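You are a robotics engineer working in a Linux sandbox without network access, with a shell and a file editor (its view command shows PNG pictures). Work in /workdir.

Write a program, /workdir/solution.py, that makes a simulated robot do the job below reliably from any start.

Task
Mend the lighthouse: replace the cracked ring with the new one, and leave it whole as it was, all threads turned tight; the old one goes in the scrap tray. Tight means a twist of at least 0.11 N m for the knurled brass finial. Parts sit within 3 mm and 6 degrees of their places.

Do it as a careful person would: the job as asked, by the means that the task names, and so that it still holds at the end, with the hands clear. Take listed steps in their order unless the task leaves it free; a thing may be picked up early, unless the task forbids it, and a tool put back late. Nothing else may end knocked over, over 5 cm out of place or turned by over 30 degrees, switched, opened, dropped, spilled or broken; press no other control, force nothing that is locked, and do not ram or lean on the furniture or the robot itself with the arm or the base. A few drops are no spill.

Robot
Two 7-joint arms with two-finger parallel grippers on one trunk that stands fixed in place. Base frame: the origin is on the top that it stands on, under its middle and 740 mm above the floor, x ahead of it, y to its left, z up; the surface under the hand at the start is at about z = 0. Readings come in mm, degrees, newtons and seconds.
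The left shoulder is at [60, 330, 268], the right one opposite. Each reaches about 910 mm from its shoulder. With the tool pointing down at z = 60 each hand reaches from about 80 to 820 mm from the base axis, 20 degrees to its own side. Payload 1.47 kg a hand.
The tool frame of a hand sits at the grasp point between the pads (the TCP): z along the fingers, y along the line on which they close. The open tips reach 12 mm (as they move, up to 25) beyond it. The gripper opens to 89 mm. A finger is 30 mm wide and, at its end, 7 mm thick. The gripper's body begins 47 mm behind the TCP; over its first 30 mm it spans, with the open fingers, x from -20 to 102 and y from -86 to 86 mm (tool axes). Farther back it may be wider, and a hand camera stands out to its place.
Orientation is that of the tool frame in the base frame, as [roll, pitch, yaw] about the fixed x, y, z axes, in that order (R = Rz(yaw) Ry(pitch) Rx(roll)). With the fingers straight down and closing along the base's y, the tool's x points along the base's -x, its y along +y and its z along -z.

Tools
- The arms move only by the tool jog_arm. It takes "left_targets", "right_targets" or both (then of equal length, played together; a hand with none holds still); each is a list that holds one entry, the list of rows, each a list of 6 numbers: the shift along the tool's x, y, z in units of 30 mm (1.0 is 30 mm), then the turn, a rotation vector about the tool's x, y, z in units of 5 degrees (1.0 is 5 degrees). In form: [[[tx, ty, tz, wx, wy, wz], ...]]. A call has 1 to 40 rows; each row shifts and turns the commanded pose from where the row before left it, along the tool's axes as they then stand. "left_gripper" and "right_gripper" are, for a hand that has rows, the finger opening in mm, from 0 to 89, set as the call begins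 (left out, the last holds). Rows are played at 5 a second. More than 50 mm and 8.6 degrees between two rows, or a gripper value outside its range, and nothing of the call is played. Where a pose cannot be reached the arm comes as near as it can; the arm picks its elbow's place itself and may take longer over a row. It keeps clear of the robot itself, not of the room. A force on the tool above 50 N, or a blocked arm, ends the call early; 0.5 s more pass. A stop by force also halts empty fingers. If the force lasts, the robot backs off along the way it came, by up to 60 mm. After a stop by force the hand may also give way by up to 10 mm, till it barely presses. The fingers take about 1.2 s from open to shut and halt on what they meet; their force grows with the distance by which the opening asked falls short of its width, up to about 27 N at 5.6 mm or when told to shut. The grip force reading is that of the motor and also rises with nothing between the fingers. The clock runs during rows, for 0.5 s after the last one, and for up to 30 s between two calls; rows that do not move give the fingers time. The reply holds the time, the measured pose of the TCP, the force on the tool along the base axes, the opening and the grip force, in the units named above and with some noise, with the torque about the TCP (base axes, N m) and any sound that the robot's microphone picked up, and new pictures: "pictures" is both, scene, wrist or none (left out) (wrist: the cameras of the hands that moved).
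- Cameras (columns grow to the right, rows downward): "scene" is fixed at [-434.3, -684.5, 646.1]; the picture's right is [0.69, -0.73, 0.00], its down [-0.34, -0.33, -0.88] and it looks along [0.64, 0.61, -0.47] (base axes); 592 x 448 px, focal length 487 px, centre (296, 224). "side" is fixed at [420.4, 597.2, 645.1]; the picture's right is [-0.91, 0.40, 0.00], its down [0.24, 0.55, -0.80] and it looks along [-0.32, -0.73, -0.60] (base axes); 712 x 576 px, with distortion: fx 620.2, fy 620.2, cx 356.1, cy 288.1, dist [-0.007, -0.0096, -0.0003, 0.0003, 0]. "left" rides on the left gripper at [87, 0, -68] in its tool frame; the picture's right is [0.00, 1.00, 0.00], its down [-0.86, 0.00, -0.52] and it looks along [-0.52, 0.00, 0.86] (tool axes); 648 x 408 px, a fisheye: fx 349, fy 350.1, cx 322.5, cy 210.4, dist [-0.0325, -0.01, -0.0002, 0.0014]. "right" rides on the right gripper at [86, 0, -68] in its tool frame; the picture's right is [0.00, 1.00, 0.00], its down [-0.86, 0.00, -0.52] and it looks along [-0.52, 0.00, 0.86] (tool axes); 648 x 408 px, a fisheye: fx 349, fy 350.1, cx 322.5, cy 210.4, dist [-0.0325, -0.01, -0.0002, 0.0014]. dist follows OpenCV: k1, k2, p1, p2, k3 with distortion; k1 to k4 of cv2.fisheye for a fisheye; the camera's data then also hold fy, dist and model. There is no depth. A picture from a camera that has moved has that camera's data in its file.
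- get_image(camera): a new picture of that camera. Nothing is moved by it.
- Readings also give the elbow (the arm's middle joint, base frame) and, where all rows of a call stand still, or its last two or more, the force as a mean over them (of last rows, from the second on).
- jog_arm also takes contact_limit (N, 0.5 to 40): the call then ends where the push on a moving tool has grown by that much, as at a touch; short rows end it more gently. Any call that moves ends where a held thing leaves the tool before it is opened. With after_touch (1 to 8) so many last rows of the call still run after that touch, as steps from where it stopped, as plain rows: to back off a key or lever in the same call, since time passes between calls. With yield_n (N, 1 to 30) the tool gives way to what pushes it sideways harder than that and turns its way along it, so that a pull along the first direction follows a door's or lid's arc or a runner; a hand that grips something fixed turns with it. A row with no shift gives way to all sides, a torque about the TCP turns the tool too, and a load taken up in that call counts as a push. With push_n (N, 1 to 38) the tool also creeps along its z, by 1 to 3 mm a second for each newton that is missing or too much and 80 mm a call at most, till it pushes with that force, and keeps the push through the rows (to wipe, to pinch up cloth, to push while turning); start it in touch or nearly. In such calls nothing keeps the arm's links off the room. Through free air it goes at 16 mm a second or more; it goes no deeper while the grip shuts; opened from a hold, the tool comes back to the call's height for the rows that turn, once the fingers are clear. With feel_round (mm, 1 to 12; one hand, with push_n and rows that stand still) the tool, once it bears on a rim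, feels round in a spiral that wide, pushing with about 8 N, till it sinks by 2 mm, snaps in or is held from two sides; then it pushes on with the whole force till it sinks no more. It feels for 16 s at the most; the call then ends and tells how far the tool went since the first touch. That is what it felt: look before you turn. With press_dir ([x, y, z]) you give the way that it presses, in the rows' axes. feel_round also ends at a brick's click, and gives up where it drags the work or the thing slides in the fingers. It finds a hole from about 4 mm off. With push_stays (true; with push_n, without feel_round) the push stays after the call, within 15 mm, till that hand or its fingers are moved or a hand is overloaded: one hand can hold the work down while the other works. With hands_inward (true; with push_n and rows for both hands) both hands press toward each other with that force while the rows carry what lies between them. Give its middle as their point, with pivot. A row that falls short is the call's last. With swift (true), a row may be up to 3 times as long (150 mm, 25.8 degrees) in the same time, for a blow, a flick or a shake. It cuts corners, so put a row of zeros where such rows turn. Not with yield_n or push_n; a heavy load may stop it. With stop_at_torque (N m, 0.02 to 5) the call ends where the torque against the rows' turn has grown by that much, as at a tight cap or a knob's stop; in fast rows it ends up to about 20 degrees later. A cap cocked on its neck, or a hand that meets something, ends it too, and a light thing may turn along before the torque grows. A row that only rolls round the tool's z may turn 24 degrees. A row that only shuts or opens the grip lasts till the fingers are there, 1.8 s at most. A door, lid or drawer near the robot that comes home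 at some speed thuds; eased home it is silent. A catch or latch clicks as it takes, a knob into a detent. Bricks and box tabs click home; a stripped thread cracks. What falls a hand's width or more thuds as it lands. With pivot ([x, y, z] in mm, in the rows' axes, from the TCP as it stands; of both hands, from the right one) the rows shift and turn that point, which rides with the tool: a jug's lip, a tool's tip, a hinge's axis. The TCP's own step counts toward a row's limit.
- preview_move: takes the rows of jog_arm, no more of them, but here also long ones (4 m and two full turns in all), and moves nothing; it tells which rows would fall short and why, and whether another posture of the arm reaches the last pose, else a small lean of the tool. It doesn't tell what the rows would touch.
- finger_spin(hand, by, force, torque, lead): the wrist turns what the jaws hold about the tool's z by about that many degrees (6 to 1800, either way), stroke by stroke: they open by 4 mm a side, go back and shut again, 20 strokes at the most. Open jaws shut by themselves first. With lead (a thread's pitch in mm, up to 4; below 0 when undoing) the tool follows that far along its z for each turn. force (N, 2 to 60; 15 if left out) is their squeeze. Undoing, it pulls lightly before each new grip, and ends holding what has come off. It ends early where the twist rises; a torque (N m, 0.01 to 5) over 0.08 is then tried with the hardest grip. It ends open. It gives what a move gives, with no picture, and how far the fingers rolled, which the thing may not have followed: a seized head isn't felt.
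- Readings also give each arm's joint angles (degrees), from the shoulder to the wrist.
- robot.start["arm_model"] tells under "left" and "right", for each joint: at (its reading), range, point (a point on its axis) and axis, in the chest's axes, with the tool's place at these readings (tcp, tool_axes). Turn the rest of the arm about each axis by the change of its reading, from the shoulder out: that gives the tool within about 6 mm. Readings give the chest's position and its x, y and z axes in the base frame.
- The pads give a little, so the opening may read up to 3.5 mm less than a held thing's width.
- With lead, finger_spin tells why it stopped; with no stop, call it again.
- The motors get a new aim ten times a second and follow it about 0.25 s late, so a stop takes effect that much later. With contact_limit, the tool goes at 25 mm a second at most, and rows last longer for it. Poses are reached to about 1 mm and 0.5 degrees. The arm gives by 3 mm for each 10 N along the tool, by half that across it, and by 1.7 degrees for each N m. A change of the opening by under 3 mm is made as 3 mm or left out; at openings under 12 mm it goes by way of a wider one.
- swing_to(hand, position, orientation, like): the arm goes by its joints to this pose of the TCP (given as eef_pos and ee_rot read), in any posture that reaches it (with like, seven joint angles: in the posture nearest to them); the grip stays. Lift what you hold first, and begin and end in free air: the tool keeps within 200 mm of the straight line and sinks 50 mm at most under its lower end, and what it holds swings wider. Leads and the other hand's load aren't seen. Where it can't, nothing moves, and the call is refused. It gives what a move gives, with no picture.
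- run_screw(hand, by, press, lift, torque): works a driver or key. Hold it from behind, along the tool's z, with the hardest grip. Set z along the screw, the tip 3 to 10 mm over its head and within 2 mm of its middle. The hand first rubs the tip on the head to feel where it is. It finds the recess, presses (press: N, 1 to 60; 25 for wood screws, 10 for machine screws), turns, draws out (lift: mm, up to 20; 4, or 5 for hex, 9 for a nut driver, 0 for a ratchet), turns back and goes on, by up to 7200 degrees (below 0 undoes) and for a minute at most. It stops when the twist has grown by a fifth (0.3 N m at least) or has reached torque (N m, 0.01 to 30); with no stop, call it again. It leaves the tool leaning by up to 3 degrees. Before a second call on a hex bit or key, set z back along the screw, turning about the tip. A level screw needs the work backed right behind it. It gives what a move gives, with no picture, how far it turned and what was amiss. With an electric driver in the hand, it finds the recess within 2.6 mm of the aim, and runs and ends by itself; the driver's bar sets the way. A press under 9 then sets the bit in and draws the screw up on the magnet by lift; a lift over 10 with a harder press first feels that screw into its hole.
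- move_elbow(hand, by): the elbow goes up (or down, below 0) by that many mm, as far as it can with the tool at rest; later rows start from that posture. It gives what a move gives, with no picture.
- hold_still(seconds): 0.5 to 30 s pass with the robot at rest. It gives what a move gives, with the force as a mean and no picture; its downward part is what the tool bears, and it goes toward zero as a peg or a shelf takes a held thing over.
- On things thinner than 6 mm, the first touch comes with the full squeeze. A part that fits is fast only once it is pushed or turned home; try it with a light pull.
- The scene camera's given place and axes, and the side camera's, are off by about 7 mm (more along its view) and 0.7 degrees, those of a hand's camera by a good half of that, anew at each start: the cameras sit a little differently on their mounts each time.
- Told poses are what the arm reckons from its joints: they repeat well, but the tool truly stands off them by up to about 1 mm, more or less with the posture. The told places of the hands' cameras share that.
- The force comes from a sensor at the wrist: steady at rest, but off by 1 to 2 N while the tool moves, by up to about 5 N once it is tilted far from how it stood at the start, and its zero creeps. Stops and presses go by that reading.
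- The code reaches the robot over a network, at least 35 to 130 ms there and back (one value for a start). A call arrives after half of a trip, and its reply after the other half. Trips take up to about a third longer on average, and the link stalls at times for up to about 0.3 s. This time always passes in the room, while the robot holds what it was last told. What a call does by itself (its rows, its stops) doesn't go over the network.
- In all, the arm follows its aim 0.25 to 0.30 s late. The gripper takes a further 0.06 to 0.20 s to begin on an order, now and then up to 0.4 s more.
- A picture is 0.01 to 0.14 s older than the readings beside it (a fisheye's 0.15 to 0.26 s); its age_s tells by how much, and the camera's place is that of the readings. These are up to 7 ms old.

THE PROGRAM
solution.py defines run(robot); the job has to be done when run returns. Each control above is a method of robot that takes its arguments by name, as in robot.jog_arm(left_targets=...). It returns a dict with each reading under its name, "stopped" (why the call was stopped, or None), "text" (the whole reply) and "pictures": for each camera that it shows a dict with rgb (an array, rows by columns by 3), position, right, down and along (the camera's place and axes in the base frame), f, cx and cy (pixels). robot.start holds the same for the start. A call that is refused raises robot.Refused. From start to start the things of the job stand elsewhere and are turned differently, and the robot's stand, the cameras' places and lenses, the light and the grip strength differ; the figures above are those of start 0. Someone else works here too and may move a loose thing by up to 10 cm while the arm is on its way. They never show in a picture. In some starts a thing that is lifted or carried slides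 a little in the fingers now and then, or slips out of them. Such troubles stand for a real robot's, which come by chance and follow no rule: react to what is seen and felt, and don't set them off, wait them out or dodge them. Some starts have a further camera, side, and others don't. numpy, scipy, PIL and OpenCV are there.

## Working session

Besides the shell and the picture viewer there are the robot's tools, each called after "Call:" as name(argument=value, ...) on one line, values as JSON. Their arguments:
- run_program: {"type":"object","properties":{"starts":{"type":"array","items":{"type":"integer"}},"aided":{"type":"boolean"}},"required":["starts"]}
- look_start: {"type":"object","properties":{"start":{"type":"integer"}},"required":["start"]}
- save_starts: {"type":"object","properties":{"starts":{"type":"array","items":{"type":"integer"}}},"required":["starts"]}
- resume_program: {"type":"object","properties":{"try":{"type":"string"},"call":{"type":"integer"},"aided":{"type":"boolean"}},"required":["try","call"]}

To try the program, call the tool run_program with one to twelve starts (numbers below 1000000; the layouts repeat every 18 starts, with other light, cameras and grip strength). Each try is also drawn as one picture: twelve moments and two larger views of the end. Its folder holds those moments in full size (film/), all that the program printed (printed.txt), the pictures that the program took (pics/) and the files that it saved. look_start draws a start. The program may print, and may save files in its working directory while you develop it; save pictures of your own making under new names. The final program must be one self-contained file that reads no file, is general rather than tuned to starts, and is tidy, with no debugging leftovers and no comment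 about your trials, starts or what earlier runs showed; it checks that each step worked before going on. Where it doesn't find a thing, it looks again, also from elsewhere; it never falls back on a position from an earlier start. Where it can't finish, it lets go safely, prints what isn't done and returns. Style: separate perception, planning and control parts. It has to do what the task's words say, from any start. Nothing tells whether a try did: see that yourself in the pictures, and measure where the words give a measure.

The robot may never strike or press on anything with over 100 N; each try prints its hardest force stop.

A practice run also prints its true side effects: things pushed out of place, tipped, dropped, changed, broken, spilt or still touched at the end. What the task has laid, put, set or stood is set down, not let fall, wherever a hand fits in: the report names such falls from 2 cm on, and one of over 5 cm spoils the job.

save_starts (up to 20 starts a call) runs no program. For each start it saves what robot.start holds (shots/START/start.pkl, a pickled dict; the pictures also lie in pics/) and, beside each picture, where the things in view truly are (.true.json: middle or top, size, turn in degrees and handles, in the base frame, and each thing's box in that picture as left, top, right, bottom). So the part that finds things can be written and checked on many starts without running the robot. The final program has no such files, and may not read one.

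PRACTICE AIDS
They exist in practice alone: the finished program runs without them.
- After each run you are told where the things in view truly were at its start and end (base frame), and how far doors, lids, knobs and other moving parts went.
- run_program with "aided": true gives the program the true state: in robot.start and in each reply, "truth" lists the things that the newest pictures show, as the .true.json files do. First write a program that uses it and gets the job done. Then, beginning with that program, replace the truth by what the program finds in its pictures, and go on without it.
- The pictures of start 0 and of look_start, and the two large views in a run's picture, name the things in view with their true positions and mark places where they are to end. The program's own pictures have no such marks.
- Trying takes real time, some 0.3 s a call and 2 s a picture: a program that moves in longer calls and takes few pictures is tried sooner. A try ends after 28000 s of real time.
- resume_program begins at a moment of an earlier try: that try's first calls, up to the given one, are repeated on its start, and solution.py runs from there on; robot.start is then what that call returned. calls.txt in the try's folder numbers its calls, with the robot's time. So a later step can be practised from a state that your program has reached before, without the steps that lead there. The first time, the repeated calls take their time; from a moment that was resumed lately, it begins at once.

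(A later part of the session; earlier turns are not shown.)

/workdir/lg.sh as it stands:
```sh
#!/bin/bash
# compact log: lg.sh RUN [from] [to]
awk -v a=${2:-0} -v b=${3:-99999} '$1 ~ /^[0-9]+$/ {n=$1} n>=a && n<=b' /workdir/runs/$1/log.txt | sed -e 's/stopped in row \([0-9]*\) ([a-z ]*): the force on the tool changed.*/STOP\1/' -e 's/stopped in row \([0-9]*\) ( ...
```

Call:
run_program(starts=[0,1,2,4,5,7,8,9,10,11,12,13], aided=true)

```text
start 0: the program ran to its end; ended at 607 s after 375 calls; force stops 0; side effects: none; picture: runs/023_start0/film.png
truly, at the start (base frame, mm): new ring middle [93.0, -13.0, 15.0], turned -164.0 degrees; railed gallery middle [140.0, -150.0, 92.0], turned -90.0 degrees; lighthouse lantern middle [140.0, -150.0, 103.0], turned -90.0 degrees; lighthouse roof middle [140.0, -150.0, 127.0], turned -90.0 degrees; knurled brass finial middle [140.0, -150.0, 148.0], turned -90.0 degrees; cracked ring middle [140.0, -150.0, 67.0], turned -90.0 degrees; mayak scrap top [106.0, 160.0, 4.0], turned -55.0 degrees; leaflet middle [464.0, -373.0, 133.0], turned -101.0 degrees; lighthouse rock middle [140.0, -150.0, 73.0], turned -90.0 degrees
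truly, at the end (base frame, mm): new ring middle [93.0, -13.0, 15.0], turned -164.0 degrees; railed gallery middle [260.0, -290.0, 10.0], turned -124.0 degrees; lighthouse lantern middle [359.0, 50.0, 14.0], turned -104.0 degrees; lighthouse roof middle [319.0, -90.0, 10.0], turned -133.0 degrees; knurled brass finial middle [240.0, 11.0, 11.0], turned -5.0 degrees; cracked ring middle [106.0, 159.0, 19.0], turned 39.0 degrees; mayak scrap top [106.0, 160.0, 4.0], turned -55.0 degrees; leaflet middle [464.0, -373.0, 133.0], turned -101.0 degrees; paint pot middle [535.0, 350.0, 26.0], turned -60.0 degrees; glue bottle middle [545.0, 250.0, 60.0], turned -90.0 degrees
Trying again: the right arm fell short.
Trying again: the new ring is not where it was.
Trying again: the new ring is not where it was.
Trying again: the new ring is not where it was.
Trying again: the new ring is not where it was.
Trying again: the new ring is not where it was.
Trying again: the new ring is not where it was.
Trying again: the new ring is not where it was.
Trying again: the new ring is not where it was.
Giving up: a step failed too often.
Not done: the new ring is not on the lighthouse; the gallery is not on the lighthouse; the lantern is not on the lighthouse; the roof is not on the lighthouse; the finial is not on the lighthouse; the finial has not been tightened.
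calls 375 pics 70 real 625

start 1: the program ran to its end; ended at 370 s after 210 calls; force stops 0; side effects: none; picture: runs/023_start1/film.png
truly, at the start (base frame, mm): new ring middle [136.0, -13.0, 15.0], turned -21.0 degrees; railed gallery middle [190.0, -100.0, 92.0], turned -90.0 degrees; lighthouse lantern middle [190.0, -100.0, 103.0], turned -90.0 degrees; lighthouse roof middle [190.0, -100.0, 127.0], turned -90.0 degrees; knurled brass finial middle [190.0, -100.0, 148.0], turned -90.0 degrees; cracked ring middle [190.0, -100.0, 67.0], turned -90.0 degrees; mayak scrap top [98.0, 125.0, 4.0], turned 166.0 degrees; leaflet middle [508.0, -251.0, 133.0], turned -99.0 degrees; glue bottle middle [595.0, 300.0, 60.0], turned -90.0 degrees
truly, at the end (base frame, mm): new ring middle [136.0, -13.0, 15.0], turned -21.0 degrees; railed gallery middle [390.0, 142.0, 10.0], turned -97.0 degrees; lighthouse lantern middle [310.0, -22.0, 14.0], turned -99.0 degrees; lighthouse roof middle [272.0, -258.0, 10.0], turned -111.0 degrees; knurled brass finial middle [290.0, 60.0, 11.0], turned -4.0 degrees; cracked ring middle [96.0, 126.0, 19.0], turned 30.0 degrees; mayak scrap top [98.0, 125.0, 4.0], turned 166.0 degrees; leaflet middle [508.0, -251.0, 133.0], turned -99.0 degrees; glue bottle middle [595.0, 300.0, 60.0], turned -90.0 degrees; paint pot middle [585.0, 400.0, 26.0], turned -60.0 degrees
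Trying again: the gallery has left the fingers.
Trying again: no hand can get at the new ring.
Trying again: no hand can get at the new ring.
Trying again: no hand can get at the new ring.
Trying again: no hand can get at the new ring.
Trying again: no hand can get at the new ring.
Trying again: no hand can get at the new ring.
Trying again: no hand can get at the new ring.
Trying again: no hand can get at the new ring.
Giving up: a step failed too often.
Not done: the new ring is not on the lighthouse; the gallery is not on the lighthouse; the lantern is not on the lighthouse; the roof is not on the lighthouse; the finial is not on the lighthouse; the finial has not been tightened.
calls 210 pics 33 real 467

start 2: the program ran to its end; ended at 344 s after 189 calls; force stops 0; side effects: none; picture: runs/023_start2/film.png
truly, at the start (base frame, mm): new ring middle [103.0, 112.0, 15.0], turned 68.0 degrees; railed gallery middle [219.0, 134.0, 92.0], turned 45.0 degrees; lighthouse lantern middle [219.0, 134.0, 103.0], turned 45.0 degrees; lighthouse roof middle [219.0, 134.0, 127.0], turned 45.0 degrees; knurled brass finial middle [219.0, 134.0, 148.0], turned 45.0 degrees; cracked ring middle [219.0, 134.0, 67.0], turned 45.0 degrees; mayak scrap top [107.0, -166.0, 4.0], turned 65.0 degrees; leaflet middle [378.0, 495.0, 133.0], turned 50.0 degrees; lighthouse rock middle [219.0, 134.0, 73.0], turned 45.0 degrees
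truly, at the end (base frame, mm): new ring middle [103.0, 112.0, 15.0], turned 68.0 degrees; railed gallery middle [180.0, -26.0, 10.0], turned 44.0 degrees; lighthouse lantern middle [418.0, 194.0, 14.0], turned 56.0 degrees; lighthouse roof middle [280.0, -46.0, 10.0], turned 37.0 degrees; knurled brass finial middle [399.0, 75.0, 11.0], turned 152.0 degrees; cracked ring middle [519.0, 315.0, 15.0], turned 33.0 degrees; mayak scrap top [107.0, -166.0, 4.0], turned 65.0 degrees; leaflet middle [378.0, 495.0, 133.0], turned 50.0 degrees
Trying again: the left arm was stopped on its way.
Trying again: the left arm was stopped on its way.
Trying again: the left arm was stopped on its way.
Trying again: the left arm was stopped on its way.
Trying again: the left arm was stopped on its way.
Trying again: the left arm was stopped on its way.
Trying again: the left arm was stopped on its way.
Trying again: the left arm was stopped on its way.
Giving up: a step failed too often.
Trying again: the left arm was stopped on its way.
Not done: the cracked ring is not in the scrap tray; the new ring is not on the lighthouse; the gallery is not on the lighthouse; the lantern is not on the lighthouse; the roof is not on the lighthouse; the finial is not on the lighthouse; the finial has not been tightened.
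calls 189 pics 23 real 445

start 4: the program ran to its end; ended at 669 s after 358 calls; force stops 0; side effects: none; picture: runs/023_start4/film.png
truly, at the start (base frame, mm): new ring middle [293.0, 54.0, 15.0], turned -179.0 degrees; railed gallery middle [240.0, -50.0, 92.0], turned -90.0 degrees; lighthouse lantern middle [240.0, -50.0, 103.0], turned -90.0 degrees; lighthouse roof middle [240.0, -50.0, 127.0], turned -90.0 degrees; knurled brass finial middle [240.0, -50.0, 148.0], turned -90.0 degrees; cracked ring middle [240.0, -50.0, 67.0], turned -90.0 degrees; mayak scrap top [154.0, 159.0, 4.0], turned -113.0 degrees; leaflet middle [508.0, -346.0, 133.0], turned -77.0 degrees; lighthouse rock middle [240.0, -50.0, 73.0], turned -90.0 degrees; scrap tray middle [154.0, 159.0, 13.0], turned -113.0 degrees
truly, at the end (base frame, mm): new ring middle [240.0, -50.0, 67.0], turned -90.0 degrees; railed gallery middle [241.0, -50.0, 92.0], turned -90.0 degrees; lighthouse lantern middle [240.0, -50.0, 103.0], turned -90.0 degrees; lighthouse roof middle [240.0, -49.0, 127.0], turned -91.0 degrees; knurled brass finial middle [240.0, -50.0, 148.0], turned 82.0 degrees; cracked ring middle [154.0, 159.0, 19.0], turned -171.0 degrees; mayak scrap top [154.0, 159.0, 4.0], turned -113.0 degrees; leaflet middle [508.0, -346.0, 133.0], turned -77.0 degrees; glue bottle middle [645.0, 350.0, 60.0], turned -90.0 degrees; paint pot middle [635.0, 450.0, 26.0], turned -60.0 degrees
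The finial bore a twist of 0.15 N m.
The lighthouse is mended.
calls 358 pics 46 real 823

start 5: the program ran to its end; ended at 789 s after 471 calls; force stops 0; side effects: none; picture: runs/023_start5/film.png
truly, at the start (base frame, mm): new ring middle [246.0, 26.0, 15.0], turned 131.0 degrees; railed gallery middle [190.0, -100.0, 92.0], turned -90.0 degrees; lighthouse lantern middle [190.0, -100.0, 103.0], turned -90.0 degrees; lighthouse roof middle [190.0, -100.0, 127.0], turned -90.0 degrees; knurled brass finial middle [190.0, -100.0, 148.0], turned -90.0 degrees; cracked ring middle [190.0, -100.0, 67.0], turned -90.0 degrees; mayak scrap top [206.0, 245.0, 4.0], turned -118.0 degrees; leaflet middle [467.0, -394.0, 133.0], turned -90.0 degrees; lighthouse rock middle [190.0, -100.0, 73.0], turned -90.0 degrees
truly, at the end (base frame, mm): new ring middle [190.0, -100.0, 67.0], turned 179.0 degrees; railed gallery middle [190.0, -100.0, 92.0], turned -89.0 degrees; lighthouse lantern middle [190.0, -100.0, 103.0], turned -88.0 degrees; lighthouse roof middle [190.0, -100.0, 127.0], turned -86.0 degrees; knurled brass finial middle [190.0, -100.0, 148.0], turned 76.0 degrees; cracked ring middle [206.0, 245.0, 19.0], turned -117.0 degrees; mayak scrap top [206.0, 245.0, 4.0], turned -118.0 degrees; leaflet middle [467.0, -394.0, 133.0], turned -90.0 degrees; glue bottle middle [595.0, 300.0, 60.0], turned -90.0 degrees; paint pot middle [585.0, 400.0, 26.0], turned -60.0 degrees
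Trying again: the right arm fell short.
Trying again: the new ring does not come down on its seat.
Trying again: the lantern is not where it was.
The finial bore a twist of 0.15 N m.
The lighthouse is mended.
calls 471 pics 61 real 969

start 7: the program ran to its end; ended at 694 s after 377 calls; force stops 0; side effects: none; picture: runs/023_start7/film.png
truly, at the start (base frame, mm): new ring middle [232.0, 6.0, 15.0], turned -165.0 degrees; railed gallery middle [140.0, -50.0, 92.0], turned -90.0 degrees; lighthouse lantern middle [140.0, -50.0, 103.0], turned -90.0 degrees; lighthouse roof middle [140.0, -50.0, 127.0], turned -90.0 degrees; knurled brass finial middle [140.0, -50.0, 148.0], turned -90.0 degrees; cracked ring middle [140.0, -50.0, 67.0], turned -90.0 degrees; mayak scrap top [101.0, 191.0, 4.0], turned -96.0 degrees; leaflet middle [461.0, -195.0, 133.0], turned -94.0 degrees; lighthouse rock middle [140.0, -50.0, 73.0], turned -90.0 degrees
truly, at the end (base frame, mm): new ring middle [139.0, -49.0, 67.0], turned -180.0 degrees; railed gallery middle [140.0, -49.0, 92.0], turned -91.0 degrees; lighthouse lantern middle [139.0, -50.0, 103.0], turned -91.0 degrees; lighthouse roof middle [139.0, -50.0, 127.0], turned -92.0 degrees; knurled brass finial middle [139.0, -50.0, 148.0], turned 79.0 degrees; cracked ring middle [100.0, 191.0, 19.0], turned -110.0 degrees; mayak scrap top [101.0, 191.0, 4.0], turned -96.0 degrees; leaflet middle [461.0, -195.0, 133.0], turned -94.0 degrees; glue bottle middle [545.0, 350.0, 60.0], turned -90.0 degrees; paint pot middle [535.0, 450.0, 26.0], turned -60.0 degrees
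Trying again: the roof does not come down on its seat.
Trying again: the roof does not come down on its seat.
The finial bore a twist of 0.15 N m.
The lighthouse is mended.
calls 377 pics 48 real 874

start 8: the program ran to its end; ended at 381 s after 213 calls; force stops 0; side effects: none; picture: runs/023_start8/film.png
truly, at the start (base frame, mm): new ring middle [184.0, 237.0, 15.0], turned -43.0 degrees; railed gallery middle [240.0, 150.0, 92.0], turned -90.0 degrees; lighthouse lantern middle [240.0, 150.0, 103.0], turned -90.0 degrees; lighthouse roof middle [240.0, 150.0, 127.0], turned -90.0 degrees; knurled brass finial middle [240.0, 150.0, 148.0], turned -90.0 degrees; cracked ring middle [240.0, 150.0, 67.0], turned -90.0 degrees; mayak scrap top [175.0, 476.0, 4.0], turned -85.0 degrees; leaflet middle [534.0, -88.0, 133.0], turned -98.0 degrees; lighthouse rock middle [240.0, 150.0, 73.0], turned -90.0 degrees; scrap tray middle [175.0, 476.0, 13.0], turned -85.0 degrees
truly, at the end (base frame, mm): new ring middle [184.0, 237.0, 15.0], turned -43.0 degrees; railed gallery middle [299.0, 9.0, 10.0], turned -98.0 degrees; lighthouse lantern middle [359.0, 390.0, 14.0], turned -33.0 degrees; lighthouse roof middle [219.0, -52.0, 10.0], turned -112.0 degrees; knurled brass finial middle [400.0, 270.0, 11.0], turned 34.0 degrees; cracked ring middle [174.0, 475.0, 19.0], turned -33.0 degrees; mayak scrap top [175.0, 476.0, 4.0], turned -85.0 degrees; leaflet middle [534.0, -88.0, 133.0], turned -98.0 degrees
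Trying again: no hand can get at the new ring.
Trying again: no hand can get at the new ring.
Trying again: no hand can get at the new ring.
Trying again: no hand can get at the new ring.
Trying again: no hand can get at the new ring.
Trying again: no hand can get at the new ring.
Trying again: no hand can get at the new ring.
Trying again: no hand can get at the new ring.
Giving up: a step failed too often.
Not done: the new ring is not on the lighthouse; the gallery is not on the lighthouse; the lantern is not on the lighthouse; the roof is not on the lighthouse; the finial is not on the lighthouse; the finial has not been tightened.
calls 213 pics 33 real 473

start 9: the program ran to its end; ended at 726 s after 377 calls; force stops 0; side effects: none; picture: runs/023_start9/film.png
truly, at the start (base frame, mm): new ring middle [124.0, 21.0, 15.0], turned 125.0 degrees; railed gallery middle [190.0, -100.0, 92.0], turned -90.0 degrees; lighthouse lantern middle [190.0, -100.0, 103.0], turned -90.0 degrees; lighthouse roof middle [190.0, -100.0, 127.0], turned -90.0 degrees; knurled brass finial middle [190.0, -100.0, 148.0], turned -90.0 degrees; cracked ring middle [190.0, -100.0, 67.0], turned -90.0 degrees; mayak scrap top [250.0, 236.0, 4.0], turned -119.0 degrees; leaflet middle [456.0, -409.0, 133.0], turned -104.0 degrees; lighthouse rock middle [190.0, -100.0, 73.0], turned -90.0 degrees; scrap tray middle [250.0, 236.0, 13.0], turned -119.0 degrees; glue bottle middle [595.0, 300.0, 60.0], turned -90.0 degrees
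truly, at the end (base frame, mm): new ring middle [190.0, -99.0, 67.0], turned 89.0 degrees; railed gallery middle [189.0, -99.0, 92.0], turned -91.0 degrees; lighthouse lantern middle [188.0, -99.0, 103.0], turned -89.0 degrees; lighthouse roof middle [189.0, -99.0, 127.0], turned -90.0 degrees; knurled brass finial middle [189.0, -99.0, 148.0], turned 77.0 degrees; cracked ring middle [250.0, 236.0, 19.0], turned 21.0 degrees; mayak scrap top [250.0, 236.0, 4.0], turned -119.0 degrees; leaflet middle [456.0, -409.0, 133.0], turned -104.0 degrees; glue bottle middle [595.0, 300.0, 60.0], turned -90.0 degrees; paint pot middle [585.0, 400.0, 26.0], turned -60.0 degrees; scrap tray middle [250.0, 236.0, 13.0], turned -119.0 degrees
The finial bore a twist of 0.15 N m.
The lighthouse is mended.
calls 377 pics 46 real 942

start 10: the program ran to its end; ended at 423 s after 232 calls; force stops 0; side effects: pressed on wall gallery with the arm or base; picture: runs/023_start10/film.png
truly, at the start (base frame, mm): new ring middle [244.0, 142.0, 15.0], turned 5.0 degrees; railed gallery middle [290.0, 276.0, 92.0], turned 45.0 degrees; lighthouse lantern middle [290.0, 276.0, 103.0], turned 45.0 degrees; lighthouse roof middle [290.0, 276.0, 127.0], turned 45.0 degrees; knurled brass finial middle [290.0, 276.0, 148.0], turned 45.0 degrees; cracked ring middle [290.0, 276.0, 67.0], turned 45.0 degrees; mayak scrap top [70.0, 156.0, 4.0], turned 27.0 degrees; lighthouse rock middle [290.0, 276.0, 73.0], turned 45.0 degrees; leaflet middle [381.0, 675.0, 133.0], turned 60.0 degrees
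truly, at the end (base frame, mm): new ring middle [330.0, -4.0, 15.0], turned -61.0 degrees; railed gallery middle [450.0, 316.0, 10.0], turned 55.0 degrees; lighthouse lantern middle [209.0, -3.0, 14.0], turned -8.0 degrees; lighthouse roof middle [390.0, 116.0, 10.0], turned 24.0 degrees; knurled brass finial middle [470.0, 216.0, 11.0], turned 134.0 degrees; cracked ring middle [69.0, 155.0, 19.0], turned 4.0 degrees; mayak scrap top [70.0, 156.0, 4.0], turned 27.0 degrees; lighthouse rock middle [289.0, 276.0, 73.0], turned 46.0 degrees; leaflet middle [454.0, 619.0, 133.0], turned 68.0 degrees
Trying again: the left arm was stopped on its way.
Trying again: the left arm was stopped on its way.
Trying again: the left arm was stopped on its way.
Trying again: the left arm was stopped on its way.
Trying again: the left arm was stopped on its way.
Trying again: the left arm was stopped on its way.
Trying again: the left arm was stopped on its way.
Trying again: the left arm was stopped on its way.
Trying again: the left arm was stopped on its way.
Giving up: a step failed too often.
Trying again: the left arm was stopped on its way.
Trying again: the left arm was stopped on its way.
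Trying again: the left arm was stopped on its way.
Trying again: the left arm was stopped on its way.
Not done: the new ring is not on the lighthouse; the gallery is not on the lighthouse; the lantern is not on the lighthouse; the roof is not on the lighthouse; the finial is not on the lighthouse; the finial has not been tightened.
calls 232 pics 30 real 538

start 11: the program ran to its end; ended at 748 s after 407 calls; force stops 0; side effects: none; picture: runs/023_start11/film.png
truly, at the start (base frame, mm): new ring middle [267.0, 54.0, 15.0], turned 136.0 degrees; railed gallery middle [240.0, -50.0, 92.0], turned -90.0 degrees; lighthouse lantern middle [240.0, -50.0, 103.0], turned -90.0 degrees; lighthouse roof middle [240.0, -50.0, 127.0], turned -90.0 degrees; knurled brass finial middle [240.0, -50.0, 148.0], turned -90.0 degrees; cracked ring middle [240.0, -50.0, 67.0], turned -90.0 degrees; mayak scrap top [134.0, 123.0, 4.0], turned -108.0 degrees; leaflet middle [471.0, -277.0, 133.0], turned -99.0 degrees; lighthouse rock middle [240.0, -50.0, 73.0], turned -90.0 degrees
truly, at the end (base frame, mm): new ring middle [240.0, -51.0, 67.0], turned -179.0 degrees; railed gallery middle [240.0, -51.0, 92.0], turned -90.0 degrees; lighthouse lantern middle [240.0, -51.0, 103.0], turned -90.0 degrees; lighthouse roof middle [239.0, -50.0, 127.0], turned -90.0 degrees; knurled brass finial middle [240.0, -50.0, 148.0], turned -95.0 degrees; cracked ring middle [134.0, 123.0, 19.0], turned -175.0 degrees; mayak scrap top [134.0, 123.0, 4.0], turned -108.0 degrees; leaflet middle [471.0, -277.0, 133.0], turned -99.0 degrees; glue bottle middle [645.0, 350.0, 60.0], turned -90.0 degrees; paint pot middle [635.0, 450.0, 26.0], turned -60.0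 degrees
Trying again: the new ring does not come down on its seat.
The finial bore a twist of 0.15 N m.
The lighthouse is mended.
calls 407 pics 53 real 911

start 12: the program ran to its end; ended at 715 s after 386 calls; force stops 0; side effects: none; picture: runs/023_start12/film.png
truly, at the start (base frame, mm): new ring middle [142.0, 13.0, 15.0], turned -152.0 degrees; railed gallery middle [190.0, -100.0, 92.0], turned -90.0 degrees; lighthouse lantern middle [190.0, -100.0, 103.0], turned -90.0 degrees; lighthouse roof middle [190.0, -100.0, 127.0], turned -90.0 degrees; knurled brass finial middle [190.0, -100.0, 148.0], turned -90.0 degrees; cracked ring middle [190.0, -100.0, 67.0], turned -90.0 degrees; mayak scrap top [288.0, 227.0, 4.0], turned -96.0 degrees; leaflet middle [513.0, -259.0, 133.0], turned -79.0 degrees; scrap tray middle [288.0, 227.0, 13.0], turned -96.0 degrees; lighthouse rock middle [190.0, -100.0, 73.0], turned -90.0 degrees; glue bottle middle [595.0, 300.0, 60.0], turned -90.0 degrees
truly, at the end (base frame, mm): new ring middle [191.0, -100.0, 67.0], turned -179.0 degrees; railed gallery middle [191.0, -100.0, 92.0], turned -91.0 degrees; lighthouse lantern middle [190.0, -100.0, 103.0], turned -89.0 degrees; lighthouse roof middle [190.0, -100.0, 127.0], turned -89.0 degrees; knurled brass finial middle [190.0, -100.0, 148.0], turned 62.0 degrees; cracked ring middle [287.0, 226.0, 19.0], turned -13.0 degrees; mayak scrap top [288.0, 227.0, 4.0], turned -96.0 degrees; leaflet middle [513.0, -259.0, 133.0], turned -79.0 degrees; glue bottle middle [595.0, 300.0, 60.0], turned -90.0 degrees; paint pot middle [585.0, 400.0, 26.0], turned -60.0 degrees; scrap tray middle [288.0, 227.0, 13.0], turned -96.0 degrees
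Trying again: the gallery does not come down on its seat.
Trying again: the gallery does not come down on its seat.
The finial bore a twist of 0.15 N m.
The lighthouse is mended.
calls 386 pics 49 real 914

start 13: the program ran to its end; ended at 693 s after 361 calls; force stops 0; side effects: none; picture: runs/023_start13/film.png
truly, at the start (base frame, mm): new ring middle [106.0, 68.0, 15.0], turned -168.0 degrees; railed gallery middle [190.0, -50.0, 92.0], turned -90.0 degrees; lighthouse lantern middle [190.0, -50.0, 103.0], turned -90.0 degrees; lighthouse roof middle [190.0, -50.0, 127.0], turned -90.0 degrees; knurled brass finial middle [190.0, -50.0, 148.0], turned -90.0 degrees; cracked ring middle [190.0, -50.0, 67.0], turned -90.0 degrees; mayak scrap top [266.0, 168.0, 4.0], turned -59.0 degrees; leaflet middle [491.0, -230.0, 133.0], turned -108.0 degrees; scrap tray middle [266.0, 168.0, 13.0], turned -59.0 degrees; lighthouse rock middle [190.0, -50.0, 73.0], turned -90.0 degrees
truly, at the end (base frame, mm): new ring middle [190.0, -50.0, 67.0], turned 0.0 degrees; railed gallery middle [191.0, -50.0, 92.0], turned -85.0 degrees; lighthouse lantern middle [190.0, -51.0, 103.0], turned -89.0 degrees; lighthouse roof middle [190.0, -50.0, 127.0], turned -89.0 degrees; knurled brass finial middle [190.0, -50.0, 148.0], turned 74.0 degrees; cracked ring middle [267.0, 168.0, 19.0], turned -39.0 degrees; mayak scrap top [266.0, 168.0, 4.0], turned -59.0 degrees; leaflet middle [491.0, -230.0, 133.0], turned -108.0 degrees; glue bottle middle [595.0, 350.0, 60.0], turned -90.0 degrees; paint pot middle [585.0, 450.0, 26.0], turned -60.0 degrees
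Trying again: the cracked ring does not come off the rod.
The finial bore a twist of 0.15 N m.
The lighthouse is mended.
calls 361 pics 49 real 860
```

```bash
cd /workdir; W=230 ./lg.sh 023_start2 168 184; echo; W=230 ./lg.sh 023_start10 178 224
```

```text
169 318.5 l go<travel [222.2,57.6,202.1] [-31.5,0.2] F [-0.7,0.2,-0.7] T -0.01 op 52.0 24.4 STOP2 the arm was blocked; the commanded pose 
PRINT Trying again: the left arm was stopped on its way.
171 319.7 l go<travel [222.7,58.1,202.5] [-31.7,0.1] F [-0.9,0.0,-0.7] T 0.01 op 52.0 24.7 STOP1 the arm was blocked (upper arm on someth
PRINT Trying again: the left arm was stopped on its way.
173 320.9 l go<travel [226.8,57.9,202.7] [-32.1,-0.7] F [-0.8,0.0,-0.8] T 0.01 op 52.0 24.8 STOP2 the arm was blocked (upper arm on someth
PRINT Trying again: the left arm was stopped on its way.
PRINT Giving up: a step failed too often.
175 322.2 l go<travel [230.3,58.3,202.9] [-32.2,-2.7] F [-0.7,0.2,-0.7] T -0.01 op 52.0 24.5 STOP2 the arm was blocked; the commanded pose 
PRINT Trying again: the left arm was stopped on its way.
177 326.3 l go<travel [470.5,276.0,118.9] [-29.7,37.8] F [-0.7,0.1,-0.7] T -0.03 op 52.0 24.2 
PIC 21 look<set_down
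   held red [-8.  -0.1 30.5] -30.2 score 0.91 change [-1.  -0.1  0.5] err [-0.4 -0.2  0.5] tilt 0 yaw 33.0
180 328.8 l go<trim [471.4,275.4,121.1] [-30.2,38.3] F [-0.7,0.1,-0.5] T -0.03 op 52.0 24.1 
181 333.9 l feel<go_in [512.2,309.2,37.7] [-30.2,38.0] F [-0.7,0.2,-0.7] T -0.04 op 52.0 24.2 
182 336.3 l feel<set_down [512.2,309.3,30.2] [-30.2,38.3] F [-0.9,0.1,0.4] T -0.03 op 52.0 24.4 STOP9
183 337.4 l wait<relieve<set_down [512.2,309.3,30.2] [-30.2,38.3] F [-0.6,0.2,0.4] T -0.04 op 52.0 24.1 
184 338.8 l set_fingers<let_go<set_down [512.2,309.2,30.1] [-30.2,38.0] F [-0.8,0.2,0.2] T -0.04 op 68.4 0.0 

180 351.8 l feel<go_in [237.5,136.8,29.3] [-30.0,34.6] F [-1.8,-1.5,0.4] T 0.02 op 74.9 0.0 
PIC 25 look<take
   fit red [243.4 142.    0. ] 0.86 moved 0.4 err [-0.6 -0.   0. ] tilt 0 yaw 5.0
183 354.3 l go<trim [236.0,137.3,29.4] [-30.0,34.6] F [-1.9,-1.4,0.4] T 0.01 op 74.9 0.0 
184 356.1 l set_fingers<take [236.0,137.5,29.7] [-30.0,34.4] F [-1.6,-1.3,0.2] T 0.0 op 52.0 26.9 
185 358.0 l go<come_out [192.1,107.4,120.7] [-30.0,34.3] F [-1.7,-1.5,-0.6] T 0.01 op 52.0 27.0 
187 366.5 l go<travel [291.5,279.3,217.6] [-30.5,-105.8] F [0.9,1.0,-0.9] T -0.04 op 52.0 27.1 STOP33 the arm was blocked (upper arm on somet
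PRINT Trying again: the left arm was stopped on its way.
189 368.9 l go<travel [290.7,276.4,217.0] [-30.6,-103.0] F [0.8,1.5,-0.9] T -0.03 op 52.0 27.2 STOP2 the arm was blocked (upper arm on someth
PRINT Trying again: the left arm was stopped on its way.
191 370.2 l go<travel [291.6,282.5,202.6] [-30.3,-104.8] F [0.8,1.0,-1.1] T -0.03 op 52.0 27.2 STOP3 the arm was blocked (upper arm on someth
PRINT Trying again: the left arm was stopped on its way.
193 372.5 l go<travel [291.1,277.6,203.5] [-31.0,-104.9] F [0.7,1.3,-0.9] T -0.03 op 52.0 27.3 STOP2 the arm was blocked (upper arm on someth
PRINT Trying again: the left arm was stopped on its way.
195 374.0 l go<travel [291.2,284.5,199.6] [-30.3,-104.9] F [0.8,1.1,-0.7] T -0.04 op 52.0 27.7 
PIC 26 look<aim<thread_on
   held red [-7.7 -0.2 30.4] -29.9 score 0.79 change [-0.6 -0.2  0.6] err [-0.4 -0.1  0.5] tilt 0 yaw -135.0
   fit blue [289.2 275.8   0. ] 0.94 moved 0.5 err [ 0.2 -0.2  0. ] tilt 0 yaw 46.0
198 377.1 l go<trim [291.3,282.6,198.9] [-30.5,-105.2] F [0.9,1.3,-0.7] T -0.04 op 52.0 27.7 STOP2 the arm was blocked (upper arm on someth
PRINT Trying again: the left arm was stopped on its way.
199 378.2 l wait<relieve<come_out<back_off [291.2,282.6,198.8] [-30.5,-105.1] F [0.6,1.3,-0.8] T -0.02 op 52.0 27.2 
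200 379.4 l feel<slide [291.2,282.4,200.4] [-30.5,-105.1] F [0.9,1.3,-0.9] T -0.04 op 52.0 27.6 
202 380.9 l go<travel [291.5,284.0,200.0] [-29.8,-105.1] F [0.5,1.4,-0.9] T -0.01 op 52.0 27.3 
PIC 27 look<aim<thread_on
   held red [-7.7 -0.2 30.4] -29.9 score 0.78 change [ 0.  0. -0.] err [-0.1 -0.7  0.2] tilt 0 yaw -135.0
   fit blue [289.4 275.6   0. ] 0.97 moved 0.3 err [ 0.4 -0.4  0. ] tilt 0 yaw 46.0
205 384.3 l go<trim [290.7,280.6,197.4] [-30.4,-105.9] F [0.7,1.3,-1.1] T -0.02 op 52.0 26.9 STOP2 the arm was blocked (upper arm on someth
PRINT Trying again: the left arm was stopped on its way.
206 385.4 l wait<relieve<come_out<back_off [290.7,280.6,197.4] [-30.4,-105.9] F [0.7,1.3,-1.1] T -0.03 op 52.0 27.9 
207 386.7 l feel<slide [290.7,280.5,200.2] [-30.4,-105.9] F [0.8,1.4,-0.8] T -0.04 op 52.0 27.6 
209 389.4 l go<travel [291.0,280.2,199.6] [-30.4,-105.5] F [0.7,1.4,-0.8] T -0.02 op 52.0 26.9 STOP3 the arm was blocked (upper arm on someth
PRINT Trying again: the left arm was stopped on its way.
211 390.7 l go<travel [291.2,278.1,200.1] [-30.5,-102.2] F [0.4,1.7,-0.2] T -0.01 op 52.0 27.5 STOP2 the arm was blocked (upper arm on someth
PRINT Trying again: the left arm was stopped on its way.
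PRINT Giving up: a step failed too often.
213 393.5 l go<travel [295.6,275.4,201.1] [-30.9,-101.1] F [0.6,1.2,-0.8] T -0.03 op 52.0 27.7 STOP2 the arm was blocked; the commanded pose 
PRINT Trying again: the left arm was stopped on its way.
215 396.1 l go<travel [306.0,267.0,198.8] [-31.6,-95.6] F [0.3,1.2,-0.9] T -0.02 op 51.7 27.6 STOP3 the arm was blocked (upper arm on someth
PRINT Trying again: the left arm was stopped on its way.
217 398.8 l go<travel [310.6,250.4,195.3] [-31.7,-89.3] F [0.4,1.2,-1.0] T -0.04 op 51.7 27.1 STOP3 the arm was blocked (upper arm on someth
PRINT Trying again: the left arm was stopped on its way.
219 401.4 l go<travel [353.1,118.6,142.3] [-29.6,-105.8] F [0.6,1.0,-0.9] T -0.02 op 51.7 26.8 STOP8 the arm was blocked (forearm on somethin
PRINT Trying again: the left arm was stopped on its way.
221 404.9 l go<travel [277.3,26.7,121.1] [-30.0,-30.8] F [-1.4,-0.4,-0.6] T 0.07 op 51.7 27.7 
PIC 28 look<set_down
   held red [-7.8 -0.2 30.5] -30.0 score 0.81 change [-0.1  0.   0.1] err [-0.2  0.7  0.3] tilt 0 yaw -61.0
224 411.2 l feel<go_in [320.9,0.8,37.4] [-30.0,-30.8] F [-1.2,-0.3,-0.7] T 0.06 op 51.7 27.1 
```

View /workdir/runs/023_start10/film.png

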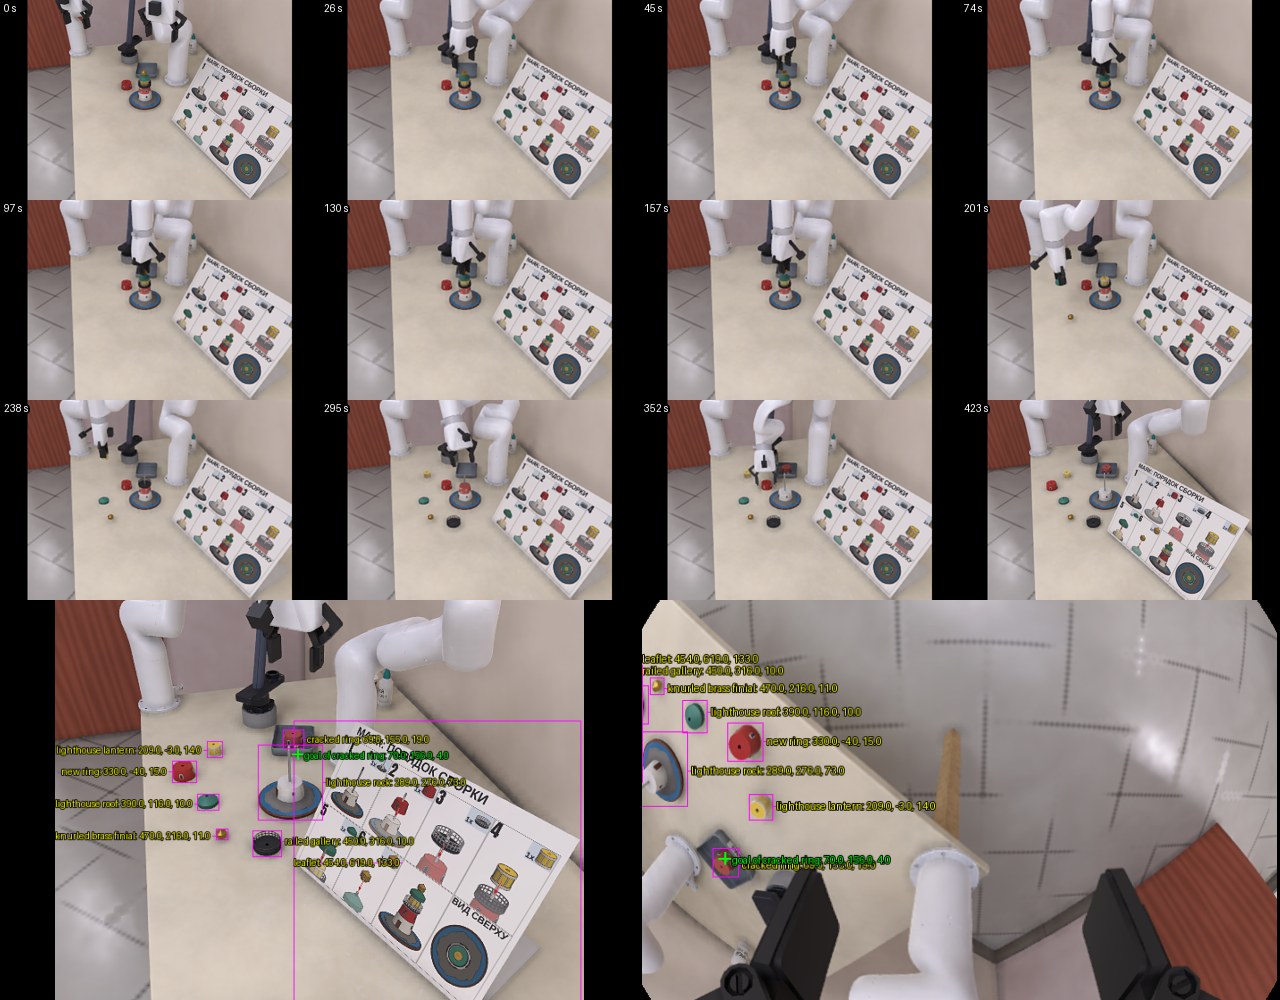

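```bash
cd /workdir && ls && wc -l src/*.py && cat src/a_head.py src/b_models.py
```

```text
build.sh
dev
lg.sh
pics
runs
shots
solution.py
src
start0
tools.py
v
   60 src/a_head.py
  152 src/b_models.py
  441 src/c_see.py
  277 src/d_plan.py
  151 src/e_arm.py
  448 src/f_job.py
 1529 total
"""Mend the lighthouse: swap the cracked ring for the new one and screw the finial tight.

The file has four parts: the models of the things, perception, planning and control.
Lengths are in mm and angles in degrees, in the base frame unless a name says otherwise.
"""
from dataclasses import dataclass, replace

import cv2
import numpy as np
from scipy.optimize import least_squares
from scipy.spatial.transform import Rotation

UP = np.array([0.0, 0.0, 1.0])


class Trouble(Exception):
    """A step did not work out."""


def wrap(angle, period=360.0):
    return (angle + period / 2) % period - period / 2


def heading(angle):
    """Level unit vector (or vectors) at this azimuth."""
    a = np.radians(angle)
    return np.stack([np.cos(a), np.sin(a), np.zeros_like(a)], -1)


def azimuth(v):
    return np.degrees(np.arctan2(v[..., 1], v[..., 0]))


def unit(v):
    return v / np.maximum(np.linalg.norm(v, axis=-1, keepdims=True), 1e-9)


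def at(xy, z):
    return np.array([xy[0], xy[1], z], float)


def gap(a, b):
    """Level distance between two places."""
    return float(np.hypot(a[0] - b[0], a[1] - b[1]))


def circle(radius, z=0.0, n=48):
    return radius * heading(np.arange(n) * 360.0 / n) + z * UP


def turned(angle):
    return Rotation.from_euler('z', angle, degrees=True).as_matrix()


def frame_along(axis):
    """A rotation whose z is this axis."""
    side = unit(np.cross([0.0, 1.0, 0.0] if abs(axis[1]) < 0.9 else [1.0, 0.0, 0.0], axis))
    return np.column_stack([side, np.cross(axis, side), axis])


# ======================================================================================
# Models of the things
# ======================================================================================

@dataclass(frozen=True)
class Shape:
    """A round thing as the camera sees it; profiles are (radius, height) pairs."""
    colour: str
    profile: tuple            # outline of the coloured body
    marks: tuple = ()         # circles that show on its top
    framed: bool = False      # pale trim lies round the colour, so its edges are told by hue
    flats: tuple = (0, 0)     # half lengths of the straight sides of an oblong thing
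    bare: float = 0.0         # radius within which the colour is missing

    @property
    def radius(self):
        return max(r for r, _ in self.profile) + min(self.flats)

    @property
    def height(self):
        return max(z for _, z in self.profile)

    def body(self):
        points = np.vstack([circle(r, z, 90) for r, z in self.profile])
        return points + np.sign(points) * at(self.flats, 0)


@dataclass(frozen=True)
class Kind:
    """A part of the lighthouse and the way in which it is held."""
    shape: Shape
    seat: float               # height of its underside in the finished lighthouse
    width: float              # finger opening when it is held
    grip: tuple               # middle of its underside in the tool frame: x, z
    tilt: float = 0.0         # lean of the hand while the part is upright
    period: float = 360.0     # turn after which it looks the same
    spare: float = 16.0       # how much wider than it the fingers open to take it


SEA = Shape('blue', ((69.9, 9.8),), bare=56)
TRAY = Shape('grey', ((8, 25),), framed=True, flats=(57, 47))
RING = Kind(Shape('red', ((27.5, 0), (23.5, 30)), ((23.5, 30), (3.5, 30))),
            seat=52, width=52.5, grip=(-7.5, 29.9), tilt=-30, period=90, spare=23)
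GALLERY = Kind(Shape('dark', ((26, 0), (28.8, 2.3), (28.6, 20)), ((3.5, 7.4),)),
               seat=82, width=57.5, grip=(0, 24.4))
LANTERN = Kind(Shape('yellow', ((17.3, 4.8), (16.8, 28)), ((16.8, 28), (3.5, 28)), framed=True),
               seat=89, width=34.9, grip=(0, 39.4))
ROOF = Kind(Shape('green', ((23.9, 0), (23.9, 9), (6, 20)), ((23.9, 9), (3.5, 20))),
            seat=117, width=47.7, grip=(0, 24.7))
FINIAL = Kind(Shape('yellow', ((11.2, 4.1), (11.2, 14.1), (0.3, 22)), ((11.2, 14.1),)),
              seat=137, width=22.9, grip=(0, 27.5))

ROCK_RADIUS, ROCK_HEIGHT = 75.0, 24.0
ROD_TOP = 146.0
THREAD_PITCH, THREAD_START = 1.0, 143.0     # the finial's underside lies there before it is screwed on
TIGHT = 0.11                  # N m
TRAY_FLOOR = 4.0
WINDOW_HEIGHTS = np.arange(12.0, 18.5)


def hand_frame(az, tilt):
    """Tool axes with the fingers down and the camera toward az; tilt leans the wrist that way."""
    return Rotation.from_euler('yxz', [-tilt, 180, az], degrees=True).as_matrix()


@dataclass(frozen=True)
class Stance:
    """A pose of the tool. az is not wrapped: less the arm's bearing, it is the wrist's roll."""
    point: np.ndarray
    az: float
    tilt: float = 0.0

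    @property
    def frame(self):
        return hand_frame(self.az, self.tilt)

    def shifted(self, by):
        return replace(self, point=self.point + by)

    def at_height(self, z):
        return replace(self, point=at(self.point, z))


@dataclass(frozen=True)
class Hold:
    """How a part lies in the fingers."""
    offset: np.ndarray        # middle of its underside, in the tool frame
    tilt: float               # lean of the hand at which the part is upright

    @staticmethod
    def usual(kind):
        return Hold(np.array([kind.grip[0], 0, kind.grip[1]]), kind.tilt)

    def pose(self, origin, frame):
        """Origin and axes of the part, given those of the tool."""
        return origin + frame @ self.offset, frame @ hand_frame(0, self.tilt).T

    def stance(self, place, az):
        """The stance in which the part stands upright at this place."""
        return Stance(place - hand_frame(az, self.tilt) @ self.offset, az, self.tilt)


def tip_reach(opening):
    """How far the finger tips stand out beyond the TCP."""
    return 12.7 + 55 * (np.sqrt(1 - ((opening / 2 - 8.9) / 55) ** 2) - 0.7643)


def finger_pieces(opening):
    """Corners of the fingers and their links in the tool frame, as convex pieces."""
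    tip = tip_reach(opening)
    pad = ((15, 0, tip), (15, 8, tip), (15, 0, tip - 42), (15, 11, tip - 42))
    shank = ((9, 8, tip - 8), (11, 20, tip - 38), (11, 0, -47), (11, 22, -47))
    link = ((13, 0, tip - 42), (13, 24, tip - 42), (13, 0, -47), (13, 44, -47))
    return [np.array([[sx * x, side * (opening / 2 + out), z] for x, out, z in piece for sx in (-1, 1)])
            for piece in (pad, shank, link) for side in (-1, 1)]


def box_points(xs, ys, zs, spacing=22.0):
    lines = [np.linspace(low, high, int(np.ceil((high - low) / spacing)) + 1) for low, high in (xs, ys, zs)]
    return np.stack(np.meshgrid(*lines), -1).reshape(-1, 3)


def hand_points(opening):
    """Points that span the fingers, the gripper, its camera and the wrist, in the tool frame."""
    return np.vstack(finger_pieces(opening)
                     + [box_points((-20, 20), (-86, 86), (-47, -47)), box_points((40, 104), (-32, 32), (-77, -50))]
                     + [circle(50, z, 12) for z in (-95, -140, -190, -250)])


@dataclass(frozen=True)
class Block:
    """Something that the hand keeps clear of: an upright cylinder or a rounded box."""
    place: np.ndarray         # middle of its underside
    radius: float
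    height: float
    flats: tuple = (0, 0)
    yaw: float = 0.0

    def level_distance(self, points):
        q = (points - self.place) @ turned(self.yaw) if self.yaw else points - self.place
        return np.linalg.norm(np.maximum(abs(q[..., :2]) - self.flats, 0), axis=-1) - self.radius

    def distance(self, points):
        level = self.level_distance(points)
        upright = abs(points[..., 2] - self.place[2] - self.height / 2) - self.height / 2
        return np.hypot(np.maximum(level, 0), np.maximum(upright, 0)) + np.minimum(np.maximum(level, upright), 0)


SHOULDERS = {'left': at((60, 330), 0), 'right': at((60, -330), 0)}
ROBOT_BLOCKS = [Block(at((0, 0), 0), 45, 80), Block(at((-18, 0), 80), 4, 20, (92, 24))] \
    + [Block(at((-9 - 18 * k, 0), 100 + 75 * k), 20, 75) for k in range(4)] \
    + [Block(shoulder, 62, 330) for shoulder in SHOULDERS.values()]
```

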